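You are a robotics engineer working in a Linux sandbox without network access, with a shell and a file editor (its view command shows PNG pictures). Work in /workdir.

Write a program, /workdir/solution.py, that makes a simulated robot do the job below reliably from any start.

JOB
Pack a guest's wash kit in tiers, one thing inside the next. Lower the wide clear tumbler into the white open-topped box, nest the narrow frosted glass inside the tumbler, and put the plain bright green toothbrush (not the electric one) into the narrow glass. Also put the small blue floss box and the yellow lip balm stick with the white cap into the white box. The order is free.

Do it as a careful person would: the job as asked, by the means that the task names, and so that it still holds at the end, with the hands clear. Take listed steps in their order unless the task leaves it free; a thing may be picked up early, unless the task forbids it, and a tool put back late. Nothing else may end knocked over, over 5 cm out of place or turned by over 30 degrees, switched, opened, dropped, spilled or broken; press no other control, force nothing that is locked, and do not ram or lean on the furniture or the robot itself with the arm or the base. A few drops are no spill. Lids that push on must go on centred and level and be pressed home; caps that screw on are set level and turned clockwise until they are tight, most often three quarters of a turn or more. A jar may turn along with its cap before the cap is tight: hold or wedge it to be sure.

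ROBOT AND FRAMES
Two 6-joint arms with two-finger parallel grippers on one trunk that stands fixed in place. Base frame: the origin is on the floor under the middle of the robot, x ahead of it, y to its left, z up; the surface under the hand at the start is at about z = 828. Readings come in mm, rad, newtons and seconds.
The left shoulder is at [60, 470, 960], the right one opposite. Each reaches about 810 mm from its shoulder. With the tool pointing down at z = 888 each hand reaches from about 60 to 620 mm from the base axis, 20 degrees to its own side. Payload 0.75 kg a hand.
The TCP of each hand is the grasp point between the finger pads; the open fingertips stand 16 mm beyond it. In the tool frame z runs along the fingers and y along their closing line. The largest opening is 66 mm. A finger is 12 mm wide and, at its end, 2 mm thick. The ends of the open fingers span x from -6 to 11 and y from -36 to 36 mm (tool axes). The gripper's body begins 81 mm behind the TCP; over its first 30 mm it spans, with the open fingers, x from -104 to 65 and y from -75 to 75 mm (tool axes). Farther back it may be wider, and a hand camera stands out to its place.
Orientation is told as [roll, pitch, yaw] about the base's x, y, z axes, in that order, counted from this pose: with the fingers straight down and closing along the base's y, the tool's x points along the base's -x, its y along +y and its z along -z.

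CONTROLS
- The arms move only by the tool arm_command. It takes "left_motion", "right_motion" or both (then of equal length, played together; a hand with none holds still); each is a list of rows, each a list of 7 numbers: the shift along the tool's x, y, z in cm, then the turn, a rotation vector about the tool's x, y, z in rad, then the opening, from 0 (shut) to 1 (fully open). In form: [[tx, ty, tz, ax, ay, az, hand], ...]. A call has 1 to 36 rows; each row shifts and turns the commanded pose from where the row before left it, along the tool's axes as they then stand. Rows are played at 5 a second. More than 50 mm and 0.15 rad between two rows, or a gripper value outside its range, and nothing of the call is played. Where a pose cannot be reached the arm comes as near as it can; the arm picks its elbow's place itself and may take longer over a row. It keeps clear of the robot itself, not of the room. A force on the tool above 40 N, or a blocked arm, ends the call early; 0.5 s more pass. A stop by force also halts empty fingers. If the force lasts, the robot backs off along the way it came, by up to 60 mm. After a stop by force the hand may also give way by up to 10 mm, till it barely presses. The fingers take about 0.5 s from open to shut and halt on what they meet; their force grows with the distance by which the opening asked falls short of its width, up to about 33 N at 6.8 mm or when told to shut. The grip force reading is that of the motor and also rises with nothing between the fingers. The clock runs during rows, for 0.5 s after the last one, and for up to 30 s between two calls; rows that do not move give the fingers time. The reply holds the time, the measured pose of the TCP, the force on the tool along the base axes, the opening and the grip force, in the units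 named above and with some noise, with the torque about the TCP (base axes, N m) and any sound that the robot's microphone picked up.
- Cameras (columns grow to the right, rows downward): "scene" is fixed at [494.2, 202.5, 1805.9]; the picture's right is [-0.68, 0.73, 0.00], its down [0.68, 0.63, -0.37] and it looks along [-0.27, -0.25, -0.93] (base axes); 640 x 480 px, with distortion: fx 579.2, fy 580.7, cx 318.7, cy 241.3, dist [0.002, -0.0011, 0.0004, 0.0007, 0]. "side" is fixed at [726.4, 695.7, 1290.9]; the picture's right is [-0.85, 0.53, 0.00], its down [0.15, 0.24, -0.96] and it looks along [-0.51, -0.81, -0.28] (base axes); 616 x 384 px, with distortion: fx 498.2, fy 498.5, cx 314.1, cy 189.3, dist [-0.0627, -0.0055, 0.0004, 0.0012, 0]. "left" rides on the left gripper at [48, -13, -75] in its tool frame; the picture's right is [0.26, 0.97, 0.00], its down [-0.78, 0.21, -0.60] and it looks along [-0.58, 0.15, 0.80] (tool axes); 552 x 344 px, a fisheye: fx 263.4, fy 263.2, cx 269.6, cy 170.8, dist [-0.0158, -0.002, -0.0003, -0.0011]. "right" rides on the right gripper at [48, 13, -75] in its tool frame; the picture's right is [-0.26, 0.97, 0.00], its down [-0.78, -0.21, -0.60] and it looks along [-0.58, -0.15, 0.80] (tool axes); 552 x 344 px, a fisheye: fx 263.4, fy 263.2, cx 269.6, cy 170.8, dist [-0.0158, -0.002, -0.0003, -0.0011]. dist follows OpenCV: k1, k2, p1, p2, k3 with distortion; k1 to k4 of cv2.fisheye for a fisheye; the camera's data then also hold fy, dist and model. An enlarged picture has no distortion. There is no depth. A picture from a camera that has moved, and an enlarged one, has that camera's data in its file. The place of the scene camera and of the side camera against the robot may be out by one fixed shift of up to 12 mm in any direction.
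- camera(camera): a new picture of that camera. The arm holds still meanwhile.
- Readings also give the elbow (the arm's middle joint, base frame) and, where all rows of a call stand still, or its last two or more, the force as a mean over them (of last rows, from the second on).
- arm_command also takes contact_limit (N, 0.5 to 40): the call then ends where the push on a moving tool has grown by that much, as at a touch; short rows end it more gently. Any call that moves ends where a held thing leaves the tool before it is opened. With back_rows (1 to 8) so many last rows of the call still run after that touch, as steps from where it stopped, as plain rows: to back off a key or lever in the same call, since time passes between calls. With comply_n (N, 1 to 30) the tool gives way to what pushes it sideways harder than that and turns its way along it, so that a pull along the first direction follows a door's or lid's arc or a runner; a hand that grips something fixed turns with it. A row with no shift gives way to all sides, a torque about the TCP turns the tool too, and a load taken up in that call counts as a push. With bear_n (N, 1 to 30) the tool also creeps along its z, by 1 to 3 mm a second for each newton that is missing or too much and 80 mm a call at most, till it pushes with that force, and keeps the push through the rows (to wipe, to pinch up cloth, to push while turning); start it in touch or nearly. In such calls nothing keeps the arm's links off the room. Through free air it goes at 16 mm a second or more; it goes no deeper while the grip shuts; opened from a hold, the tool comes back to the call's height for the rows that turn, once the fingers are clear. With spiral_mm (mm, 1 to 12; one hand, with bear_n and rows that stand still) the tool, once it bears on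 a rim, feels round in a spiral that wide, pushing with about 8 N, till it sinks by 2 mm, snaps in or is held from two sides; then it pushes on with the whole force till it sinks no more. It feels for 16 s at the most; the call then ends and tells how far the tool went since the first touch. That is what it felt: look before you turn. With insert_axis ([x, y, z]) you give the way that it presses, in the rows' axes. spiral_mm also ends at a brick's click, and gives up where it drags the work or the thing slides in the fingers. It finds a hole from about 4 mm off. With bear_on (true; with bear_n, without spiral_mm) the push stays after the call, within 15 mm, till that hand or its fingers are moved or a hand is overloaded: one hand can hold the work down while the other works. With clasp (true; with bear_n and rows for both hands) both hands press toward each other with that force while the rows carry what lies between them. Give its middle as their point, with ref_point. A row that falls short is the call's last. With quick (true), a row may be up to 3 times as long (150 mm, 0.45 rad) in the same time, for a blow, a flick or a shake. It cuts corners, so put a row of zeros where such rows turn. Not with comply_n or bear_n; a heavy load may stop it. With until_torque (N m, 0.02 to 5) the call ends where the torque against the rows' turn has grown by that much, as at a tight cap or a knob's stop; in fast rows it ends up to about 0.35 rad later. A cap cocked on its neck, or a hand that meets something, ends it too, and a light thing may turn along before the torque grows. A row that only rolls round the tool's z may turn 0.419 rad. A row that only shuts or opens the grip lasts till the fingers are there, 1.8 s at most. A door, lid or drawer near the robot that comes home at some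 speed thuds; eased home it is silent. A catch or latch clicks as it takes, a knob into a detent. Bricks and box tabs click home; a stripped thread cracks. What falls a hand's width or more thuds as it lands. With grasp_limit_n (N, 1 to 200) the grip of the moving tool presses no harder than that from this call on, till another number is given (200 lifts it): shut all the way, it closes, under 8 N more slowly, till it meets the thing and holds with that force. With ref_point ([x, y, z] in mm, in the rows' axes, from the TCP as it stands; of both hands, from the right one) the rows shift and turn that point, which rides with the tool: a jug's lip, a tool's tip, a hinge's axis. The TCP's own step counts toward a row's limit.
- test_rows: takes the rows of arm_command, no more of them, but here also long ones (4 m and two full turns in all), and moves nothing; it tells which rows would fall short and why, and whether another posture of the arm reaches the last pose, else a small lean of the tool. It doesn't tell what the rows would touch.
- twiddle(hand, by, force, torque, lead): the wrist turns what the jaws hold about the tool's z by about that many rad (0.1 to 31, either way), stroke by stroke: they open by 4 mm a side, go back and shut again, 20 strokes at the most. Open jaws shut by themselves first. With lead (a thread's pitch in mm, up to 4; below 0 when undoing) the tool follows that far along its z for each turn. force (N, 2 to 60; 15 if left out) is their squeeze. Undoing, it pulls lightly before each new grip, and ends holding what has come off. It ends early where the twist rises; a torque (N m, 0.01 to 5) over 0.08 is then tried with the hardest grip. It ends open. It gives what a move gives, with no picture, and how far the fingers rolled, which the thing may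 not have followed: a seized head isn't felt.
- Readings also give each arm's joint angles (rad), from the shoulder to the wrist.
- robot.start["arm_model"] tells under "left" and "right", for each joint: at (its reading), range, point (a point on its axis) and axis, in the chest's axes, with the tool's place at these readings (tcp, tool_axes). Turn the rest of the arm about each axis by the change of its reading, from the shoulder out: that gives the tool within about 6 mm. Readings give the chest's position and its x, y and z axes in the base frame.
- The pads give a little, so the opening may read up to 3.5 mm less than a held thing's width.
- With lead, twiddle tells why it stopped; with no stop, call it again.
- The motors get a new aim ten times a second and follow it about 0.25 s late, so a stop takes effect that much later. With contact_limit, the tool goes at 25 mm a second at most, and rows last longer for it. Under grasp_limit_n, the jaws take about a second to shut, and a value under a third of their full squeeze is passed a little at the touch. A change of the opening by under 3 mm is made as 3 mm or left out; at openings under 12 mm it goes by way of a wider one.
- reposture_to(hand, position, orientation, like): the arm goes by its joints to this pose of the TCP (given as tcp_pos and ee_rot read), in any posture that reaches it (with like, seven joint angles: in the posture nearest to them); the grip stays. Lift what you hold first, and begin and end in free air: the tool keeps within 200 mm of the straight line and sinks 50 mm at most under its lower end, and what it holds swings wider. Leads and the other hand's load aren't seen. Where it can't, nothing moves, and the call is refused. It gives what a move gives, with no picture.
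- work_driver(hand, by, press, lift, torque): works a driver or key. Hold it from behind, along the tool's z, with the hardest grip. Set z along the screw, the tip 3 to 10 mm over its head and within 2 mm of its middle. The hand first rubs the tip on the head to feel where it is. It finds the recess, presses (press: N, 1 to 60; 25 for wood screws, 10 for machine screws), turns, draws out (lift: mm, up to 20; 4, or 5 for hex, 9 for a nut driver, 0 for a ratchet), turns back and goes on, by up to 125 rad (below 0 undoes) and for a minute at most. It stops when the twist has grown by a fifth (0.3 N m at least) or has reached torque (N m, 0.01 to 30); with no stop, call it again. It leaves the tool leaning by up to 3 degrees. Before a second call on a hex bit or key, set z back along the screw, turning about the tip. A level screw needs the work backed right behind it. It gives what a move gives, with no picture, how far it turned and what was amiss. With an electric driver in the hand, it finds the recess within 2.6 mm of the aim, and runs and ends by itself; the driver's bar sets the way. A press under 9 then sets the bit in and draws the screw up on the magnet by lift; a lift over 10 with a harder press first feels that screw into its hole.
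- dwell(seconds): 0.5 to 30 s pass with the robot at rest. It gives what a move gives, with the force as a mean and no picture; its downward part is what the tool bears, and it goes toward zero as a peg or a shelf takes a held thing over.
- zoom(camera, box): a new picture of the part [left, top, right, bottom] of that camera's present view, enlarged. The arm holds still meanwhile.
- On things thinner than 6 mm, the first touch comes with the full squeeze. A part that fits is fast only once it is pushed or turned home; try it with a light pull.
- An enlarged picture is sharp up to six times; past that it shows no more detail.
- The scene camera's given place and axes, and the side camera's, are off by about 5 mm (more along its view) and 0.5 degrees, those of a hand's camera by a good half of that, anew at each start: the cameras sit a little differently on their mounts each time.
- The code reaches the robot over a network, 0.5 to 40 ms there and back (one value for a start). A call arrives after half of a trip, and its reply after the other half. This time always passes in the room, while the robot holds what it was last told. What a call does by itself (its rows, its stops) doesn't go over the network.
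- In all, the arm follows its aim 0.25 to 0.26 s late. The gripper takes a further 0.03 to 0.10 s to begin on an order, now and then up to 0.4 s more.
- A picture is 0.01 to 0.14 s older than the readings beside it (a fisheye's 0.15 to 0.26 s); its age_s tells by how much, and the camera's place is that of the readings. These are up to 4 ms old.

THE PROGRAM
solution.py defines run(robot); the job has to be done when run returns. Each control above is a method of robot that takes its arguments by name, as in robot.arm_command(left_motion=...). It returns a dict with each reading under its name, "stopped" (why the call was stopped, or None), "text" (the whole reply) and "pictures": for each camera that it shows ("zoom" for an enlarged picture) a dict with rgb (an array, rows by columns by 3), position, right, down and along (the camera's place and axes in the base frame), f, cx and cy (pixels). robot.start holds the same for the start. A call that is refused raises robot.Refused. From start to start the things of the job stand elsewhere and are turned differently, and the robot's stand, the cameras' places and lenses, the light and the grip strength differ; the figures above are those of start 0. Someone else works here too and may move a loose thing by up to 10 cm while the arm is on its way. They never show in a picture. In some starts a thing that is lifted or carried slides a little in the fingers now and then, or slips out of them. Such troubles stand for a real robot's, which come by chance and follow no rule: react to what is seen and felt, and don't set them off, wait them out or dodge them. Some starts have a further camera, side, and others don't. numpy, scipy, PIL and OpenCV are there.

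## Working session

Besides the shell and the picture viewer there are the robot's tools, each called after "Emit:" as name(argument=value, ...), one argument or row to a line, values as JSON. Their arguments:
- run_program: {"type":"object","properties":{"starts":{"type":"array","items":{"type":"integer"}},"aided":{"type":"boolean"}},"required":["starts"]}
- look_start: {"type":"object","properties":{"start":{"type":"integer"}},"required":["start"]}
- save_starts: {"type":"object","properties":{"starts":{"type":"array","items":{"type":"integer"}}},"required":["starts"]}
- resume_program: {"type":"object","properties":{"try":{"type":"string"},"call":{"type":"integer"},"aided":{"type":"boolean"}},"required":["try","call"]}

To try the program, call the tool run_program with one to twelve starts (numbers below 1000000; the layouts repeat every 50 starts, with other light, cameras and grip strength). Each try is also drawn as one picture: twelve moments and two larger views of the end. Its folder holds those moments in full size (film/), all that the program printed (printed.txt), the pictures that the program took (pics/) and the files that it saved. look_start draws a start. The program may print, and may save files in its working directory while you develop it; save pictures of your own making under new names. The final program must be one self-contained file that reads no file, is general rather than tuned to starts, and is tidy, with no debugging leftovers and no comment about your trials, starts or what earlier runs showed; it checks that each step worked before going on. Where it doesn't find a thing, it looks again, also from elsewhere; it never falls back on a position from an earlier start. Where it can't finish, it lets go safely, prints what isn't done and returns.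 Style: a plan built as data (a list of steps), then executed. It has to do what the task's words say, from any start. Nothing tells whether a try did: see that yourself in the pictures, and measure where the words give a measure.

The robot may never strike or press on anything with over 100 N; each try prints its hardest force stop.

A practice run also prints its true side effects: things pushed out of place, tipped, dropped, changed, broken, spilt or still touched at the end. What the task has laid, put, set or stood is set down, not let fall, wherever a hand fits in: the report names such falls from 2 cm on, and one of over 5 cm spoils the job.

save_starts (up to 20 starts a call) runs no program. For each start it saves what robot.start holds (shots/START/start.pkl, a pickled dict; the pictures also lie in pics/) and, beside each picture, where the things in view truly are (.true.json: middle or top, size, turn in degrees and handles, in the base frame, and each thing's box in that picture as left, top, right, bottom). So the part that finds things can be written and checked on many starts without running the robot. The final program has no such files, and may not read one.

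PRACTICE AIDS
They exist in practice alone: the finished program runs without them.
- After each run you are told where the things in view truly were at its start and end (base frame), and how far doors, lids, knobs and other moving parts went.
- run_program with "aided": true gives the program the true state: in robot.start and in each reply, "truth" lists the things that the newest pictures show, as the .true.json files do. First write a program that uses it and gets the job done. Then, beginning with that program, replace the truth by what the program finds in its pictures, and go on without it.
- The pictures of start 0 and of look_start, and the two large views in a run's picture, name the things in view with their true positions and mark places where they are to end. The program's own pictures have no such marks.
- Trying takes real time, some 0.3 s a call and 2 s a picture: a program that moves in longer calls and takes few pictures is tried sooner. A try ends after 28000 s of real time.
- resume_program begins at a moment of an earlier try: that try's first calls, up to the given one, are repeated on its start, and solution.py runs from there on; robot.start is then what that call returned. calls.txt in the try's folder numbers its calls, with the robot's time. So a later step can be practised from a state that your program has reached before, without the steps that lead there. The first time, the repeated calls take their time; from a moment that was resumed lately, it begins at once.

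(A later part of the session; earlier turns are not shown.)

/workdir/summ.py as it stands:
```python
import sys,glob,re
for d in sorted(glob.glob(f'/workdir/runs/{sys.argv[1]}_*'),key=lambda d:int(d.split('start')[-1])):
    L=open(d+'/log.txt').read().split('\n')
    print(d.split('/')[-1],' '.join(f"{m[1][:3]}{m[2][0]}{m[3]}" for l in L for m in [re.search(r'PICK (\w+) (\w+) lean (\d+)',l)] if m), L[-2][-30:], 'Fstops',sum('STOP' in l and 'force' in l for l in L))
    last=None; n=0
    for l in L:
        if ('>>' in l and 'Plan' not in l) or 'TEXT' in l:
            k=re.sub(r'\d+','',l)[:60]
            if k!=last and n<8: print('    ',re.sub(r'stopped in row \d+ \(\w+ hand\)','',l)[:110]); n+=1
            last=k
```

Emit:
run_program(
  starts=[34,35,36,37,38,39,6,28,31,33,27,17],
  aided=true,
)

```text
start 34: the program ran to its end; ended at 542 s after 388 calls; force stops 0; side effects: none; picture: runs/017_start34/film.png
truly, at the start (base frame, mm): rinsing cup middle [286.0, 23.0, 874.0], turned 135.0 degrees; brush box middle [450.0, -6.0, 890.0], turned -141.0 degrees; toothbrush glass middle [496.0, -201.0, 881.0], turned -46.0 degrees; toothbrush middle [284.0, -120.0, 833.0], turned -90.0 degrees; floss box middle [281.0, 182.0, 853.0], turned 123.0 degrees; lip balm middle [330.0, -210.0, 856.0], turned -90.0 degrees; lip balm cap middle [330.0, -210.0, 881.0], turned -90.0 degrees; soap dispenser pump middle [638.0, 170.0, 988.0], slid to -0.0 (shut 0.0, open 14.0); cleaning sponge middle [550.0, 140.0, 843.0]
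truly, at the end (base frame, mm): rinsing cup middle [435.0, -27.0, 878.0], turned 69.0 degrees; brush box middle [456.0, -7.0, 890.0], turned -140.0 degrees; toothbrush glass middle [437.0, -25.0, 897.0], turned -96.0 degrees; toothbrush middle [437.0, -6.0, 945.0], turned 93.0 degrees; floss box middle [503.0, 3.0, 857.0], turned 39.0 degrees; lip balm middle [474.0, 13.0, 860.0], turned -152.0 degrees; ultraviolet box lid middle [584.0, 370.0, 885.0], turned to -0.0 degrees (shut 0.0, open 100.0); rechargeable battery middle [530.0, 650.0, 853.0], turned -80.0 degrees; ultraviolet box middle [566.0, 370.0, 853.0], turned -90.0 degrees; battery tester middle [580.0, 570.0, 848.0], turned -84.0 degrees; rechargeable battery middle [550.0, 685.0, 853.0], turned -80.0 degrees; basin tap lever middle [675.0, -675.0, 1027.0], turned to -0.0 degrees (shut 0.0, open 26.0)
truly, parts that move: soap dispenser pump slides from 0 (shut) to 14 (open) mm: -0 at the start, -0 to -0 on the way, -0 at the end; ultraviolet box lid turns from 0 (shut) to 100 (open) degrees: -0 at the start, -0 to -0 on the way, -0 at the end; basin tap lever turns from 0 (shut) to 26 (open) degrees: -0 at the start, -0 to -0 on the way, -0 at the end; ultraviolet box start button slides from 0 (shut) to 3 (open) mm: -0 at the start, -0 to -0 on the way, -0 at the end; battery charger power switch turns from 0 (shut) to 12 (open) degrees: -0 at the start, -0 to -0 on the way, -0 at the end; battery tester test button slides from 0 (shut) to 3 (open) mm: -0 at the start, -0 to -0 on the way, -0 at the end; top vanity drawer slides from 0 (shut) to 350 (open) mm: 0 at the start, 0 to 0 on the way, 0 at the end; middle vanity drawer slides from 0 (shut) to 350 (open) mm: 0 at the start, 0 to 0 on the way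, 0 at the end
[388] The wash kit is packed.

start 35: the program ran to its end; ended at 551 s after 387 calls; force stops 0; side effects: none; picture: runs/017_start35/film.png
truly, at the start (base frame, mm): rinsing cup middle [317.0, 70.0, 874.0], turned -124.0 degrees; brush box middle [606.0, -17.0, 890.0], turned 90.0 degrees; toothbrush glass middle [574.0, -219.0, 881.0], turned 152.0 degrees; toothbrush middle [334.0, -120.0, 833.0], turned -90.0 degrees; floss box middle [297.0, -72.0, 853.0], turned 13.0 degrees; lip balm middle [380.0, -210.0, 856.0], turned -90.0 degrees; lip balm cap middle [380.0, -210.0, 881.0], turned -90.0 degrees; cleaning sponge middle [600.0, 140.0, 843.0]; soap dispenser pump middle [688.0, 170.0, 988.0], slid to -0.0 (shut 0.0, open 14.0); ultraviolet box start button middle [563.0, 290.0, 861.0], slid to -0.0 (shut 0.0, open 3.0)
truly, at the end (base frame, mm): rinsing cup middle [589.0, -10.0, 878.0], turned -136.0 degrees; brush box middle [586.0, -38.0, 890.0], turned 90.0 degrees; toothbrush glass middle [590.0, -9.0, 897.0], turned 168.0 degrees; toothbrush middle [576.0, 3.0, 945.0], turned 146.0 degrees; floss box middle [567.0, -79.0, 857.0], turned 91.0 degrees; lip balm middle [586.0, -86.0, 860.0], turned -160.0 degrees; battery tester test button middle [596.0, 566.0, 851.0], slid to -0.0 (shut 0.0, open 3.0); ultraviolet box start button middle [563.0, 290.0, 861.0], slid to -0.0 (shut 0.0, open 3.0); ultraviolet box lid middle [634.0, 370.0, 885.0], turned to -0.0 degrees (shut 0.0, open 100.0); rechargeable battery middle [580.0, 650.0, 853.0], turned -80.0 degrees; ultraviolet box middle [616.0, 370.0, 853.0], turned -90.0 degrees
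truly, parts that move: soap dispenser pump slides from 0 (shut) to 14 (open) mm: -0 at the start, -0 to -0 on the way, -0 at the end; ultraviolet box start button slides from 0 (shut) to 3 (open) mm: -0 at the start, -0 to -0 on the way, -0 at the end; battery tester test button slides from 0 (shut) to 3 (open) mm: -0 at the start, -0 to -0 on the way, -0 at the end; ultraviolet box lid turns from 0 (shut) to 100 (open) degrees: -0 at the start, -0 to -0 on the way, -0 at the end; middle vanity drawer slides from 0 (shut) to 350 (open) mm: 0 at the start, 0 to 0 on the way, 0 at the end; top vanity drawer slides from 0 (shut) to 350 (open) mm: 0 at the start, 0 to 0 on the way, 0 at the end
[77] Trouble: the tumbler is not where it was
[387] The wash kit is packed.

start 36: the program ran to its end; ended at 603 s after 418 calls; force stops 0; side effects: none; picture: runs/017_start36/film.png
truly, at the start (base frame, mm): rinsing cup middle [355.0, 26.0, 874.0], turned 78.0 degrees; brush box middle [509.0, 43.0, 890.0], turned -163.0 degrees; toothbrush glass middle [590.0, -189.0, 881.0], turned 89.0 degrees; toothbrush middle [334.0, -70.0, 833.0], turned -90.0 degrees; floss box middle [336.0, 245.0, 853.0], turned -14.0 degrees; lip balm middle [380.0, -160.0, 856.0], turned -90.0 degrees; lip balm cap middle [380.0, -160.0, 881.0], turned -90.0 degrees; cleaning sponge middle [600.0, 190.0, 843.0]
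truly, at the end (base frame, mm): rinsing cup middle [533.0, 44.0, 878.0], turned 110.0 degrees; brush box middle [510.0, 38.0, 890.0], turned -163.0 degrees; toothbrush glass middle [531.0, 44.0, 897.0], turned 110.0 degrees; toothbrush middle [528.0, 48.0, 946.0], turned 153.0 degrees; floss box middle [475.0, 2.0, 857.0], turned 17.0 degrees; lip balm middle [458.0, 20.0, 860.0], turned 179.0 degrees; ultraviolet box start button middle [563.0, 340.0, 861.0], slid to -0.0 (shut 0.0, open 3.0); ultraviolet box lid middle [634.0, 420.0, 885.0], turned to -0.0 degrees (shut 0.0, open 100.0); ultraviolet box middle [616.0, 420.0, 853.0], turned -90.0 degrees
truly, parts that move: ultraviolet box start button slides from 0 (shut) to 3 (open) mm: -0 at the start, -0 to -0 on the way, -0 at the end; ultraviolet box lid turns from 0 (shut) to 100 (open) degrees: -0 at the start, -0 to -0 on the way, -0 at the end; battery tester test button slides from 0 (shut) to 3 (open) mm: -0 at the start, -0 to -0 on the way, -0 at the end; soap dispenser pump slides from 0 (shut) to 14 (open) mm: -0 at the start, -0 to -0 on the way, -0 at the end; top vanity drawer slides from 0 (shut) to 350 (open) mm: 0 at the start, 0 to 0 on the way, 0 at the end; middle vanity drawer slides from 0 (shut) to 350 (open) mm: 0 at the start, 0 to 0 on the way, 0 at the end
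[418] The wash kit is packed.

start 37: the program ran to its end; ended at 808 s after 503 calls; force stops 0; side effects: none; picture: runs/017_start37/film.png
truly, at the start (base frame, mm): rinsing cup middle [503.0, 146.0, 874.0], turned 29.0 degrees; brush box middle [456.0, 11.0, 890.0], turned 4.0 degrees; toothbrush glass middle [531.0, -93.0, 881.0], turned -132.0 degrees; toothbrush middle [384.0, -70.0, 833.0], turned -90.0 degrees; floss box middle [390.0, 120.0, 853.0], turned -152.0 degrees; lip balm middle [430.0, -160.0, 856.0], turned -90.0 degrees; lip balm cap middle [430.0, -160.0, 881.0], turned -90.0 degrees
truly, at the end (base frame, mm): rinsing cup middle [410.0, 26.0, 878.0], turned 155.0 degrees; brush box middle [433.0, 29.0, 890.0], turned 4.0 degrees; toothbrush glass middle [412.0, 26.0, 897.0], turned 38.0 degrees; toothbrush middle [412.0, 31.0, 946.0], turned 108.0 degrees; floss box middle [479.0, 13.0, 857.0], turned 5.0 degrees; lip balm middle [490.0, 35.0, 860.0], turned 34.0 degrees
truly, parts that move: ultraviolet box start button slides from 0 (shut) to 3 (open) mm: -0 at the start, -0 to -0 on the way, -0 at the end; soap dispenser pump slides from 0 (shut) to 14 (open) mm: -0 at the start, -0 to -0 on the way, -0 at the end; ultraviolet box lid turns from 0 (shut) to 100 (open) degrees: -0 at the start, -0 to -0 on the way, -0 at the end; battery charger power switch turns from 0 (shut) to 12 (open) degrees: -0 at the start, -0 to -0 on the way, -0 at the end; middle vanity drawer slides from 0 (shut) to 350 (open) mm: 0 at the start, 0 to 0 on the way, 0 at the end; battery tester test button slides from 0 (shut) to 3 (open) mm: -0 at the start, -0 to -0 on the way, -0 at the end; top vanity drawer slides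 from 0 (shut) to 350 (open) mm: 0 at the start, 0 to 0 on the way, 0 at the end
[503] The wash kit is packed.

start 38: the program ran to its end; ended at 650 s after 453 calls; force stops 0; side effects: none; picture: runs/017_start38/film.png
truly, at the start (base frame, mm): rinsing cup middle [388.0, 148.0, 874.0], turned 160.0 degrees; brush box middle [578.0, 41.0, 890.0], turned -98.0 degrees; toothbrush glass middle [572.0, -86.0, 881.0], turned 24.0 degrees; toothbrush middle [334.0, -20.0, 833.0], turned -90.0 degrees; floss box middle [338.0, 271.0, 853.0], turned -83.0 degrees; lip balm middle [380.0, -110.0, 856.0], turned -90.0 degrees; lip balm cap middle [380.0, -110.0, 881.0], turned -90.0 degrees
truly, at the end (base frame, mm): rinsing cup middle [580.0, 19.0, 878.0], turned 94.0 degrees; brush box middle [578.0, 49.0, 890.0], turned -97.0 degrees; toothbrush glass middle [582.0, 21.0, 897.0], turned 31.0 degrees; toothbrush middle [589.0, 38.0, 945.0], turned 60.0 degrees; floss box middle [604.0, 89.0, 857.0], turned 84.0 degrees; lip balm middle [584.0, 97.0, 860.0], turned 40.0 degrees; ultraviolet box start button middle [563.0, 390.0, 861.0], slid to -0.0 (shut 0.0, open 3.0); ultraviolet box lid middle [634.0, 470.0, 885.0], turned to -0.0 degrees (shut 0.0, open 100.0); ultraviolet box middle [616.0, 470.0, 853.0], turned -90.0 degrees
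truly, parts that move: ultraviolet box start button slides from 0 (shut) to 3 (open) mm: -0 at the start, -0 to -0 on the way, -0 at the end; ultraviolet box lid turns from 0 (shut) to 100 (open) degrees: -0 at the start, -0 to -0 on the way, -0 at the end; basin tap lever turns from 0 (shut) to 26 (open) degrees: -0 at the start, -0 to -0 on the way, -0 at the end; soap dispenser pump slides from 0 (shut) to 14 (open) mm: -0 at the start, -0 to -0 on the way, -0 at the end; battery charger power switch turns from 0 (shut) to 12 (open) degrees: -0 at the start, -0 to -0 on the way, -0 at the end; battery tester test button slides from 0 (shut) to 3 (open) mm: -0 at the start, -0 to -0 on the way, -0 at the end; top vanity drawer slides from 0 (shut) to 350 (open) mm: 0 at the start, 0 to 0 on the way, 0 at the end; middle vanity drawer slides from 0 (shut) to 350 (open) mm: 0 at the start, 0 to 0 on the way, 0 at the end
[453] The wash kit is packed.

start 39: the program ran to its end; ended at 619 s after 416 calls; force stops 0; side effects: none; picture: runs/017_start39/film.png
truly, at the start (base frame, mm): rinsing cup middle [400.0, 248.0, 874.0], turned -3.0 degrees; brush box middle [533.0, -59.0, 890.0], turned 157.0 degrees; toothbrush glass middle [615.0, -204.0, 881.0], turned 179.0 degrees; toothbrush middle [334.0, -70.0, 833.0], turned -90.0 degrees; floss box middle [409.0, 151.0, 853.0], turned -172.0 degrees; lip balm middle [380.0, -160.0, 856.0], turned -90.0 degrees; lip balm cap middle [380.0, -160.0, 881.0], turned -90.0 degrees; cleaning sponge middle [600.0, 190.0, 843.0]; soap dispenser pump middle [688.0, 220.0, 988.0], slid to -0.0 (shut 0.0, open 14.0)
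truly, at the end (base frame, mm): rinsing cup middle [559.0, -65.0, 878.0], turned -143.0 degrees; brush box middle [532.0, -56.0, 890.0], turned 157.0 degrees; toothbrush glass middle [559.0, -64.0, 897.0], turned -158.0 degrees; toothbrush middle [543.0, -55.0, 945.0], turned 158.0 degrees; floss box middle [501.0, -22.0, 857.0], turned -23.0 degrees; lip balm middle [496.0, -41.0, 860.0], turned 113.0 degrees; ultraviolet box start button middle [563.0, 340.0, 861.0], slid to -0.0 (shut 0.0, open 3.0); ultraviolet box lid middle [634.0, 420.0, 885.0], turned to -0.0 degrees (shut 0.0, open 100.0); ultraviolet box middle [616.0, 420.0, 853.0], turned -90.0 degrees
truly, parts that move: soap dispenser pump slides from 0 (shut) to 14 (open) mm: -0 at the start, -0 to -0 on the way, -0 at the end; ultraviolet box start button slides from 0 (shut) to 3 (open) mm: -0 at the start, -0 to -0 on the way, -0 at the end; ultraviolet box lid turns from 0 (shut) to 100 (open) degrees: -0 at the start, -0 to -0 on the way, -0 at the end; battery tester test button slides from 0 (shut) to 3 (open) mm: -0 at the start, -0 to -0 on the way, -0 at the end
[416] The wash kit is packed.

start 6: the program ran to its end; ended at 774 s after 521 calls; force stops 0; side effects: none; picture: runs/017_start6/film.png
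truly, at the start (base frame, mm): rinsing cup middle [445.0, 155.0, 874.0], turned 76.0 degrees; brush box middle [613.0, -21.0, 890.0], turned 78.0 degrees; toothbrush glass middle [500.0, -253.0, 881.0], turned 10.0 degrees; toothbrush middle [384.0, -120.0, 833.0], turned -90.0 degrees; floss box middle [367.0, 129.0, 853.0], turned -78.0 degrees; lip balm middle [430.0, -210.0, 856.0], turned -90.0 degrees; lip balm cap middle [430.0, -210.0, 881.0], turned -90.0 degrees
truly, at the end (base frame, mm): rinsing cup middle [588.0, -22.0, 878.0], turned -179.0 degrees; brush box middle [596.0, 1.0, 890.0], turned 78.0 degrees; toothbrush glass middle [586.0, -22.0, 897.0], turned -32.0 degrees; toothbrush middle [588.0, -17.0, 946.0], turned 107.0 degrees; floss box middle [583.0, 46.0, 857.0], turned -102.0 degrees; lip balm middle [608.0, 53.0, 860.0], turned 51.0 degrees
truly, parts that move: ultraviolet box start button slides from 0 (shut) to 3 (open) mm: -0 at the start, -0 to -0 on the way, -0 at the end; soap dispenser pump slides from 0 (shut) to 14 (open) mm: -0 at the start, -0 to -0 on the way, -0 at the end; ultraviolet box lid turns from 0 (shut) to 100 (open) degrees: -0 at the start, -0 to -0 on the way, -0 at the end; battery tester test button slides from 0 (shut) to 3 (open) mm: -0 at the start, -0 to -0 on the way, -0 at the end; battery charger power switch turns from 0 (shut) to 12 (open) degrees: -0 at the start, -0 to -0 on the way, -0 at the end; top vanity drawer slides from 0 (shut) to 350 (open) mm: 0 at the start, 0 to 0 on the way, 0 at the end; middle vanity drawer slides from 0 (shut) to 350 (open) mm: 0 at the start, 0 to 0 on the way, 0 at the end
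[521] The wash kit is packed.

start 28: the program ran to its end; ended at 615 s after 413 calls; force stops 0; side effects: none; picture: runs/017_start28/film.png
truly, at the start (base frame, mm): rinsing cup middle [407.0, 195.0, 874.0], turned -106.0 degrees; brush box middle [571.0, 58.0, 890.0], turned 13.0 degrees; toothbrush glass middle [593.0, -146.0, 881.0], turned -123.0 degrees; toothbrush middle [334.0, -70.0, 833.0], turned -90.0 degrees; floss box middle [413.0, 91.0, 853.0], turned -134.0 degrees; lip balm middle [380.0, -160.0, 856.0], turned -90.0 degrees; lip balm cap middle [380.0, -160.0, 881.0], turned -90.0 degrees
truly, at the end (base frame, mm): rinsing cup middle [579.0, 68.0, 878.0], turned 93.0 degrees; brush box middle [556.0, 67.0, 890.0], turned 5.0 degrees; toothbrush glass middle [580.0, 65.0, 897.0], turned 16.0 degrees; toothbrush middle [596.0, 76.0, 944.0], turned 39.0 degrees; floss box middle [515.0, 41.0, 857.0], turned -176.0 degrees; lip balm middle [499.0, 63.0, 860.0], turned -149.0 degrees; ultraviolet box start button middle [563.0, 340.0, 861.0], slid to -0.0 (shut 0.0, open 3.0); ultraviolet box lid middle [634.0, 420.0, 885.0], turned to -0.0 degrees (shut 0.0, open 100.0); ultraviolet box middle [616.0, 420.0, 853.0], turned -90.0 degrees; battery tester test button middle [596.0, 616.0, 851.0], slid to -0.0 (shut 0.0, open 3.0)
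truly, parts that move: ultraviolet box start button slides from 0 (shut) to 3 (open) mm: -0 at the start, -0 to -0 on the way, -0 at the end; ultraviolet box lid turns from 0 (shut) to 100 (open) degrees: -0 at the start, -0 to -0 on the way, -0 at the end; battery tester test button slides from 0 (shut) to 3 (open) mm: -0 at the start, -0 to -0 on the way, -0 at the end; soap dispenser pump slides from 0 (shut) to 14 (open) mm: -0 at the start, -0 to -0 on the way, -0 at the end; battery charger power switch turns from 0 (shut) to 12 (open) degrees: -0 at the start, -0 to -0 on the way, -0 at the end; top vanity drawer slides from 0 (shut) to 350 (open) mm: 0 at the start, 0 to 0 on the way, 0 at the end; middle vanity drawer slides from 0 (shut) to 350 (open) mm: 0 at the start, 0 to 0 on the way, 0 at the end
[413] The wash kit is packed.

start 31: the program ran to its end; ended at 652 s after 469 calls; force stops 0; side effects: none; picture: runs/017_start31/film.png
truly, at the start (base frame, mm): rinsing cup middle [388.0, 143.0, 874.0], turned 80.0 degrees; brush box middle [611.0, -132.0, 890.0], turned 38.0 degrees; toothbrush glass middle [534.0, -276.0, 881.0], turned -44.0 degrees; toothbrush middle [384.0, -70.0, 833.0], turned -90.0 degrees; floss box middle [448.0, 60.0, 853.0], turned -172.0 degrees; lip balm middle [430.0, -160.0, 856.0], turned -90.0 degrees; lip balm cap middle [430.0, -160.0, 881.0], turned -90.0 degrees
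truly, at the end (base frame, mm): rinsing cup middle [631.0, -117.0, 878.0], turned 122.0 degrees; brush box middle [609.0, -134.0, 890.0], turned 37.0 degrees; toothbrush glass middle [634.0, -115.0, 897.0], turned -17.0 degrees; toothbrush middle [635.0, -111.0, 946.0], turned 139.0 degrees; floss box middle [564.0, -142.0, 857.0], turned 37.0 degrees; lip balm middle [570.0, -162.0, 860.0], turned -161.0 degrees; ultraviolet box start button middle [613.0, 340.0, 861.0], slid to -0.0 (shut 0.0, open 3.0)
truly, parts that move: ultraviolet box start button slides from 0 (shut) to 3 (open) mm: -0 at the start, -0 to -0 on the way, -0 at the end; soap dispenser pump slides from 0 (shut) to 14 (open) mm: -0 at the start, -0 to -0 on the way, -0 at the end; ultraviolet box lid turns from 0 (shut) to 100 (open) degrees: -0 at the start, -0 to -0 on the way, -0 at the end; basin tap lever turns from 0 (shut) to 26 (open) degrees: -0 at the start, -0 to -0 on the way, -0 at the end; top vanity drawer slides from 0 (shut) to 350 (open) mm: 0 at the start, 0 to 0 on the way, 0 at the end; middle vanity drawer slides from 0 (shut) to 350 (open) mm: 0 at the start, 0 to 0 on the way, 0 at the end
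[469] The wash kit is packed.

start 33: the program ran to its end; ended at 630 s after 459 calls; force stops 0; side effects: none; picture: runs/017_start33/film.png
truly, at the start (base frame, mm): rinsing cup middle [474.0, 104.0, 874.0], turned -74.0 degrees; brush box middle [532.0, -73.0, 890.0], turned -67.0 degrees; toothbrush glass middle [504.0, -316.0, 881.0], turned 69.0 degrees; toothbrush middle [334.0, -120.0, 833.0], turned -90.0 degrees; floss box middle [371.0, 188.0, 853.0], turned 1.0 degrees; lip balm middle [380.0, -210.0, 856.0], turned -90.0 degrees; lip balm cap middle [380.0, -210.0, 881.0], turned -90.0 degrees
truly, at the end (base frame, mm): rinsing cup middle [510.0, -54.0, 878.0], turned 5.0 degrees; brush box middle [518.0, -79.0, 890.0], turned -76.0 degrees; toothbrush glass middle [509.0, -53.0, 897.0], turned 36.0 degrees; toothbrush middle [507.0, -47.0, 946.0], turned 102.0 degrees; floss box middle [546.0, -114.0, 857.0], turned 104.0 degrees; lip balm middle [528.0, -126.0, 860.0], turned -143.0 degrees; ultraviolet box start button middle [563.0, 290.0, 861.0], slid to -0.0 (shut 0.0, open 3.0); rechargeable battery middle [580.0, 650.0, 853.0], turned -80.0 degrees; ultraviolet box lid middle [634.0, 370.0, 885.0], turned to -0.0 degrees (shut 0.0, open 100.0); ultraviolet box middle [616.0, 370.0, 853.0], turned -90.0 degrees
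truly, parts that move: battery tester test button slides from 0 (shut) to 3 (open) mm: -0 at the start, -0 to -0 on the way, -0 at the end; ultraviolet box start button slides from 0 (shut) to 3 (open) mm: -0 at the start, -0 to -0 on the way, -0 at the end; ultraviolet box lid turns from 0 (shut) to 100 (open) degrees: -0 at the start, -0 to -0 on the way, -0 at the end; soap dispenser pump slides from 0 (shut) to 14 (open) mm: -0 at the start, -0 to -0 on the way, -0 at the end; top vanity drawer slides from 0 (shut) to 350 (open) mm: 0 at the start, 0 to 0 on the way, 0 at the end; top right bench drawer slides from 0 (shut) to 380 (open) mm: 0 at the start, 0 to 0 on the way, 0 at the end; basin tap lever turns from 0 (shut) to 26 (open) degrees: -0 at the start, -0 to -0 on the way, -0 at the end; middle vanity drawer slides from 0 (shut) to 350 (open) mm: 0 at the start, 0 to 0 on the way, 0 at the end
[459] The wash kit is packed.

start 27: the program ran to its end; ended at 662 s after 460 calls; force stops 0; side effects: none; picture: runs/017_start27/film.png
truly, at the start (base frame, mm): rinsing cup middle [405.0, 181.0, 874.0], turned 24.0 degrees; brush box middle [563.0, -4.0, 890.0], turned 124.0 degrees; toothbrush glass middle [570.0, -152.0, 881.0], turned -8.0 degrees; toothbrush middle [334.0, -120.0, 833.0], turned -90.0 degrees; floss box middle [298.0, 196.0, 853.0], turned 85.0 degrees; lip balm middle [380.0, -210.0, 856.0], turned -90.0 degrees; lip balm cap middle [380.0, -210.0, 881.0], turned -90.0 degrees; cleaning sponge middle [600.0, 140.0, 843.0]; ultraviolet box start button middle [563.0, 290.0, 861.0], slid to -0.0 (shut 0.0, open 3.0); soap dispenser pump middle [688.0, 170.0, 988.0], slid to -0.0 (shut 0.0, open 14.0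)
truly, at the end (base frame, mm): rinsing cup middle [578.0, -24.0, 878.0], turned 32.0 degrees; brush box middle [562.0, -2.0, 890.0], turned 125.0 degrees; toothbrush glass middle [579.0, -24.0, 897.0], turned 72.0 degrees; toothbrush middle [578.0, -19.0, 946.0], turned 106.0 degrees; floss box middle [555.0, 46.0, 857.0], turned 126.0 degrees; lip balm middle [531.0, 42.0, 860.0], turned 169.0 degrees; ultraviolet box start button middle [563.0, 290.0, 861.0], slid to -0.0 (shut 0.0, open 3.0); rechargeable battery middle [580.0, 650.0, 853.0], turned -80.0 degrees; ultraviolet box lid middle [634.0, 370.0, 885.0], turned to -0.0 degrees (shut 0.0, open 100.0); ultraviolet box middle [616.0, 370.0, 853.0], turned -90.0 degrees
truly, parts that move: ultraviolet box start button slides from 0 (shut) to 3 (open) mm: -0 at the start, -0 to -0 on the way, -0 at the end; soap dispenser pump slides from 0 (shut) to 14 (open) mm: -0 at the start, -0 to -0 on the way, -0 at the end; ultraviolet box lid turns from 0 (shut) to 100 (open) degrees: -0 at the start, -0 to -0 on the way, -0 at the end; battery tester test button slides from 0 (shut) to 3 (open) mm: -0 at the start, -0 to -0 on the way, -0 at the end; battery charger power switch turns from 0 (shut) to 12 (open) degrees: -0 at the start, -0 to -0 on the way, -0 at the end; middle vanity drawer slides from 0 (shut) to 350 (open) mm: 0 at the start, 0 to 0 on the way, 0 at the end; top vanity drawer slides from 0 (shut) to 350 (open) mm: 0 at the start, 0 to 0 on the way, 0 at the end
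[460] The wash kit is packed.

start 17: the program ran to its end; ended at 794 s after 533 calls; force stops 0; side effects: none; picture: runs/017_start17/film.png
truly, at the start (base frame, mm): rinsing cup middle [412.0, 152.0, 874.0], turned -158.0 degrees; brush box middle [494.0, -11.0, 890.0], turned 177.0 degrees; toothbrush glass middle [414.0, -204.0, 881.0], turned -43.0 degrees; toothbrush middle [284.0, -20.0, 833.0], turned -90.0 degrees; floss box middle [318.0, 72.0, 853.0], turned -35.0 degrees; lip balm middle [330.0, -110.0, 856.0], turned -90.0 degrees; lip balm cap middle [330.0, -110.0, 881.0], turned -90.0 degrees; cleaning sponge middle [550.0, 240.0, 843.0]; soap dispenser pump middle [638.0, 270.0, 988.0], slid to -0.0 (shut 0.0, open 14.0)
truly, at the end (base frame, mm): rinsing cup middle [514.0, 2.0, 878.0], turned 33.0 degrees; brush box middle [493.0, 3.0, 890.0], turned 177.0 degrees; toothbrush glass middle [512.0, 1.0, 897.0], turned -29.0 degrees; toothbrush middle [499.0, 10.0, 943.0], turned 83.0 degrees; floss box middle [450.0, 22.0, 857.0], turned 177.0 degrees; lip balm middle [443.0, -2.0, 860.0], turned -91.0 degrees; ultraviolet box start button middle [513.0, 390.0, 861.0], slid to -0.0 (shut 0.0, open 3.0); ultraviolet box lid middle [584.0, 470.0, 885.0], turned to -0.0 degrees (shut 0.0, open 100.0); ultraviolet box middle [566.0, 470.0, 853.0], turned -90.0 degrees; basin tap lever middle [675.0, -575.0, 1027.0], turned to -0.0 degrees (shut 0.0, open 26.0); soap dispenser pump middle [638.0, 270.0, 988.0], slid to -0.0 (shut 0.0, open 14.0)
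truly, parts that move: soap dispenser pump slides from 0 (shut) to 14 (open) mm: -0 at the start, -0 to -0 on the way, -0 at the end; ultraviolet box start button slides from 0 (shut) to 3 (open) mm: -0 at the start, -0 to -0 on the way, -0 at the end; ultraviolet box lid turns from 0 (shut) to 100 (open) degrees: -0 at the start, -0 to -0 on the way, -0 at the end; basin tap lever turns from 0 (shut) to 26 (open) degrees: -0 at the start, -0 to -0 on the way, -0 at the end; battery tester test button slides from 0 (shut) to 3 (open) mm: -0 at the start, -0 to -0 on the way, -0 at the end; battery charger power switch turns from 0 (shut) to 12 (open) degrees: -0 at the start, -0 to -0 on the way, -0 at the end; top vanity drawer slides from 0 (shut) to 350 (open) mm: 0 at the start, 0 to 0 on the way, 0 at the end; middle vanity drawer slides from 0 (shut) to 350 (open) mm: 0 at the start, 0 to 0 on the way, 0 at the end
[36] Trouble: the tumbler is not where it was
[156] Trouble: the left arm stopped in row 8 (left hand): the held thing left the tool; the commanded pose is now the measured one
[533] The wash kit is packed.
```

```bash
cd /workdir && cp -r src src_017 && python3 summ.py 017
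```

```text
017_start6 boxr50 tuml0 flol10 boxl30 tuml0 flol0 balr50 ball10 glar30 glal30 boxl40 brur70 521 773s] END real 2643 cpu 81 Fstops 0
     [521 773s] >> The wash kit is packed.
017_start17 tuml10 tuml0 flol10 boxl40 tuml0 tuml0 flol0 balr20 ball10 glar40 glal20 boxl30 brul70 33 793s] END real 2830 cpu 159 Fstops 0
     [36 96s] >> Trouble: the tumbler is not where it was
     [156 274s] >> Trouble: the left arm : the held thing left the tool; the commanded pose is now the measured one
     [533 793s] >> The wash kit is packed.
017_start27 tuml0 boxl50 tuml0 flol0 balr30 ball20 glar30 glal20 boxl50 brur70 460 662s] END real 2276 cpu 76 Fstops 0
     [460 662s] >> The wash kit is packed.
017_start28 boxl50 tuml0 flol0 balr30 ball20 glar40 glal20 boxl40 brul60 13 614s] END real 2285 cpu 157 Fstops 0
     [413 614s] >> The wash kit is packed.
017_start31 boxr40 glar20 boxr30 tuml20 tumr10 flol50 flor0 balr10 glar20 boxr40 brur70 69 651s] END real 2614 cpu 112 Fstops 0
     [469 651s] >> The wash kit is packed.
017_start33 balr0 boxr40 tuml30 tumr0 flol30 flor0 balr10 glar0 boxr40 brur60 59 629s] END real 2506 cpu 130 Fstops 0
     [459 629s] >> The wash kit is packed.
017_start34 boxr40 tuml20 flol0 balr20 ball10 boxl40 glar30 brur60 388 541s] END real 1948 cpu 73 Fstops 0
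     [388 541s] >> The wash kit is packed.
017_start35 boxr40 tumr20 tuml30 tumr0 flor0 balr10 glar20 boxr40 brur70 87 549s] END real 2138 cpu 140 Fstops 0
     [77 141s] >> Trouble: the tumbler is not where it was
     [387 549s] >> The wash kit is packed.
017_start36 boxl40 tuml10 flol0 balr30 ball20 glar40 glal20 boxl30 brur70 418 602s] END real 2090 cpu 75 Fstops 0
     [418 602s] >> The wash kit is packed.
017_start37 tuml10 flol30 boxl40 tuml10 flol20 flol0 balr40 ball20 glar30 glal30 boxl10 brur60 503 808s] END real 2890 cpu 93 Fstops 0
     [503 808s] >> The wash kit is packed.
017_start38 boxl40 tuml0 flol30 flol0 balr40 ball10 glar40 glal20 boxl40 brul70 453 649s] END real 2224 cpu 81 Fstops 0
     [453 649s] >> The wash kit is packed.
017_start39 boxr30 tuml10 tumr20 flol40 flor0 balr10 glar30 boxr30 brur70 416 617s] END real 2069 cpu 66 Fstops 0
     [416 617s] >> The wash kit is packed.
```

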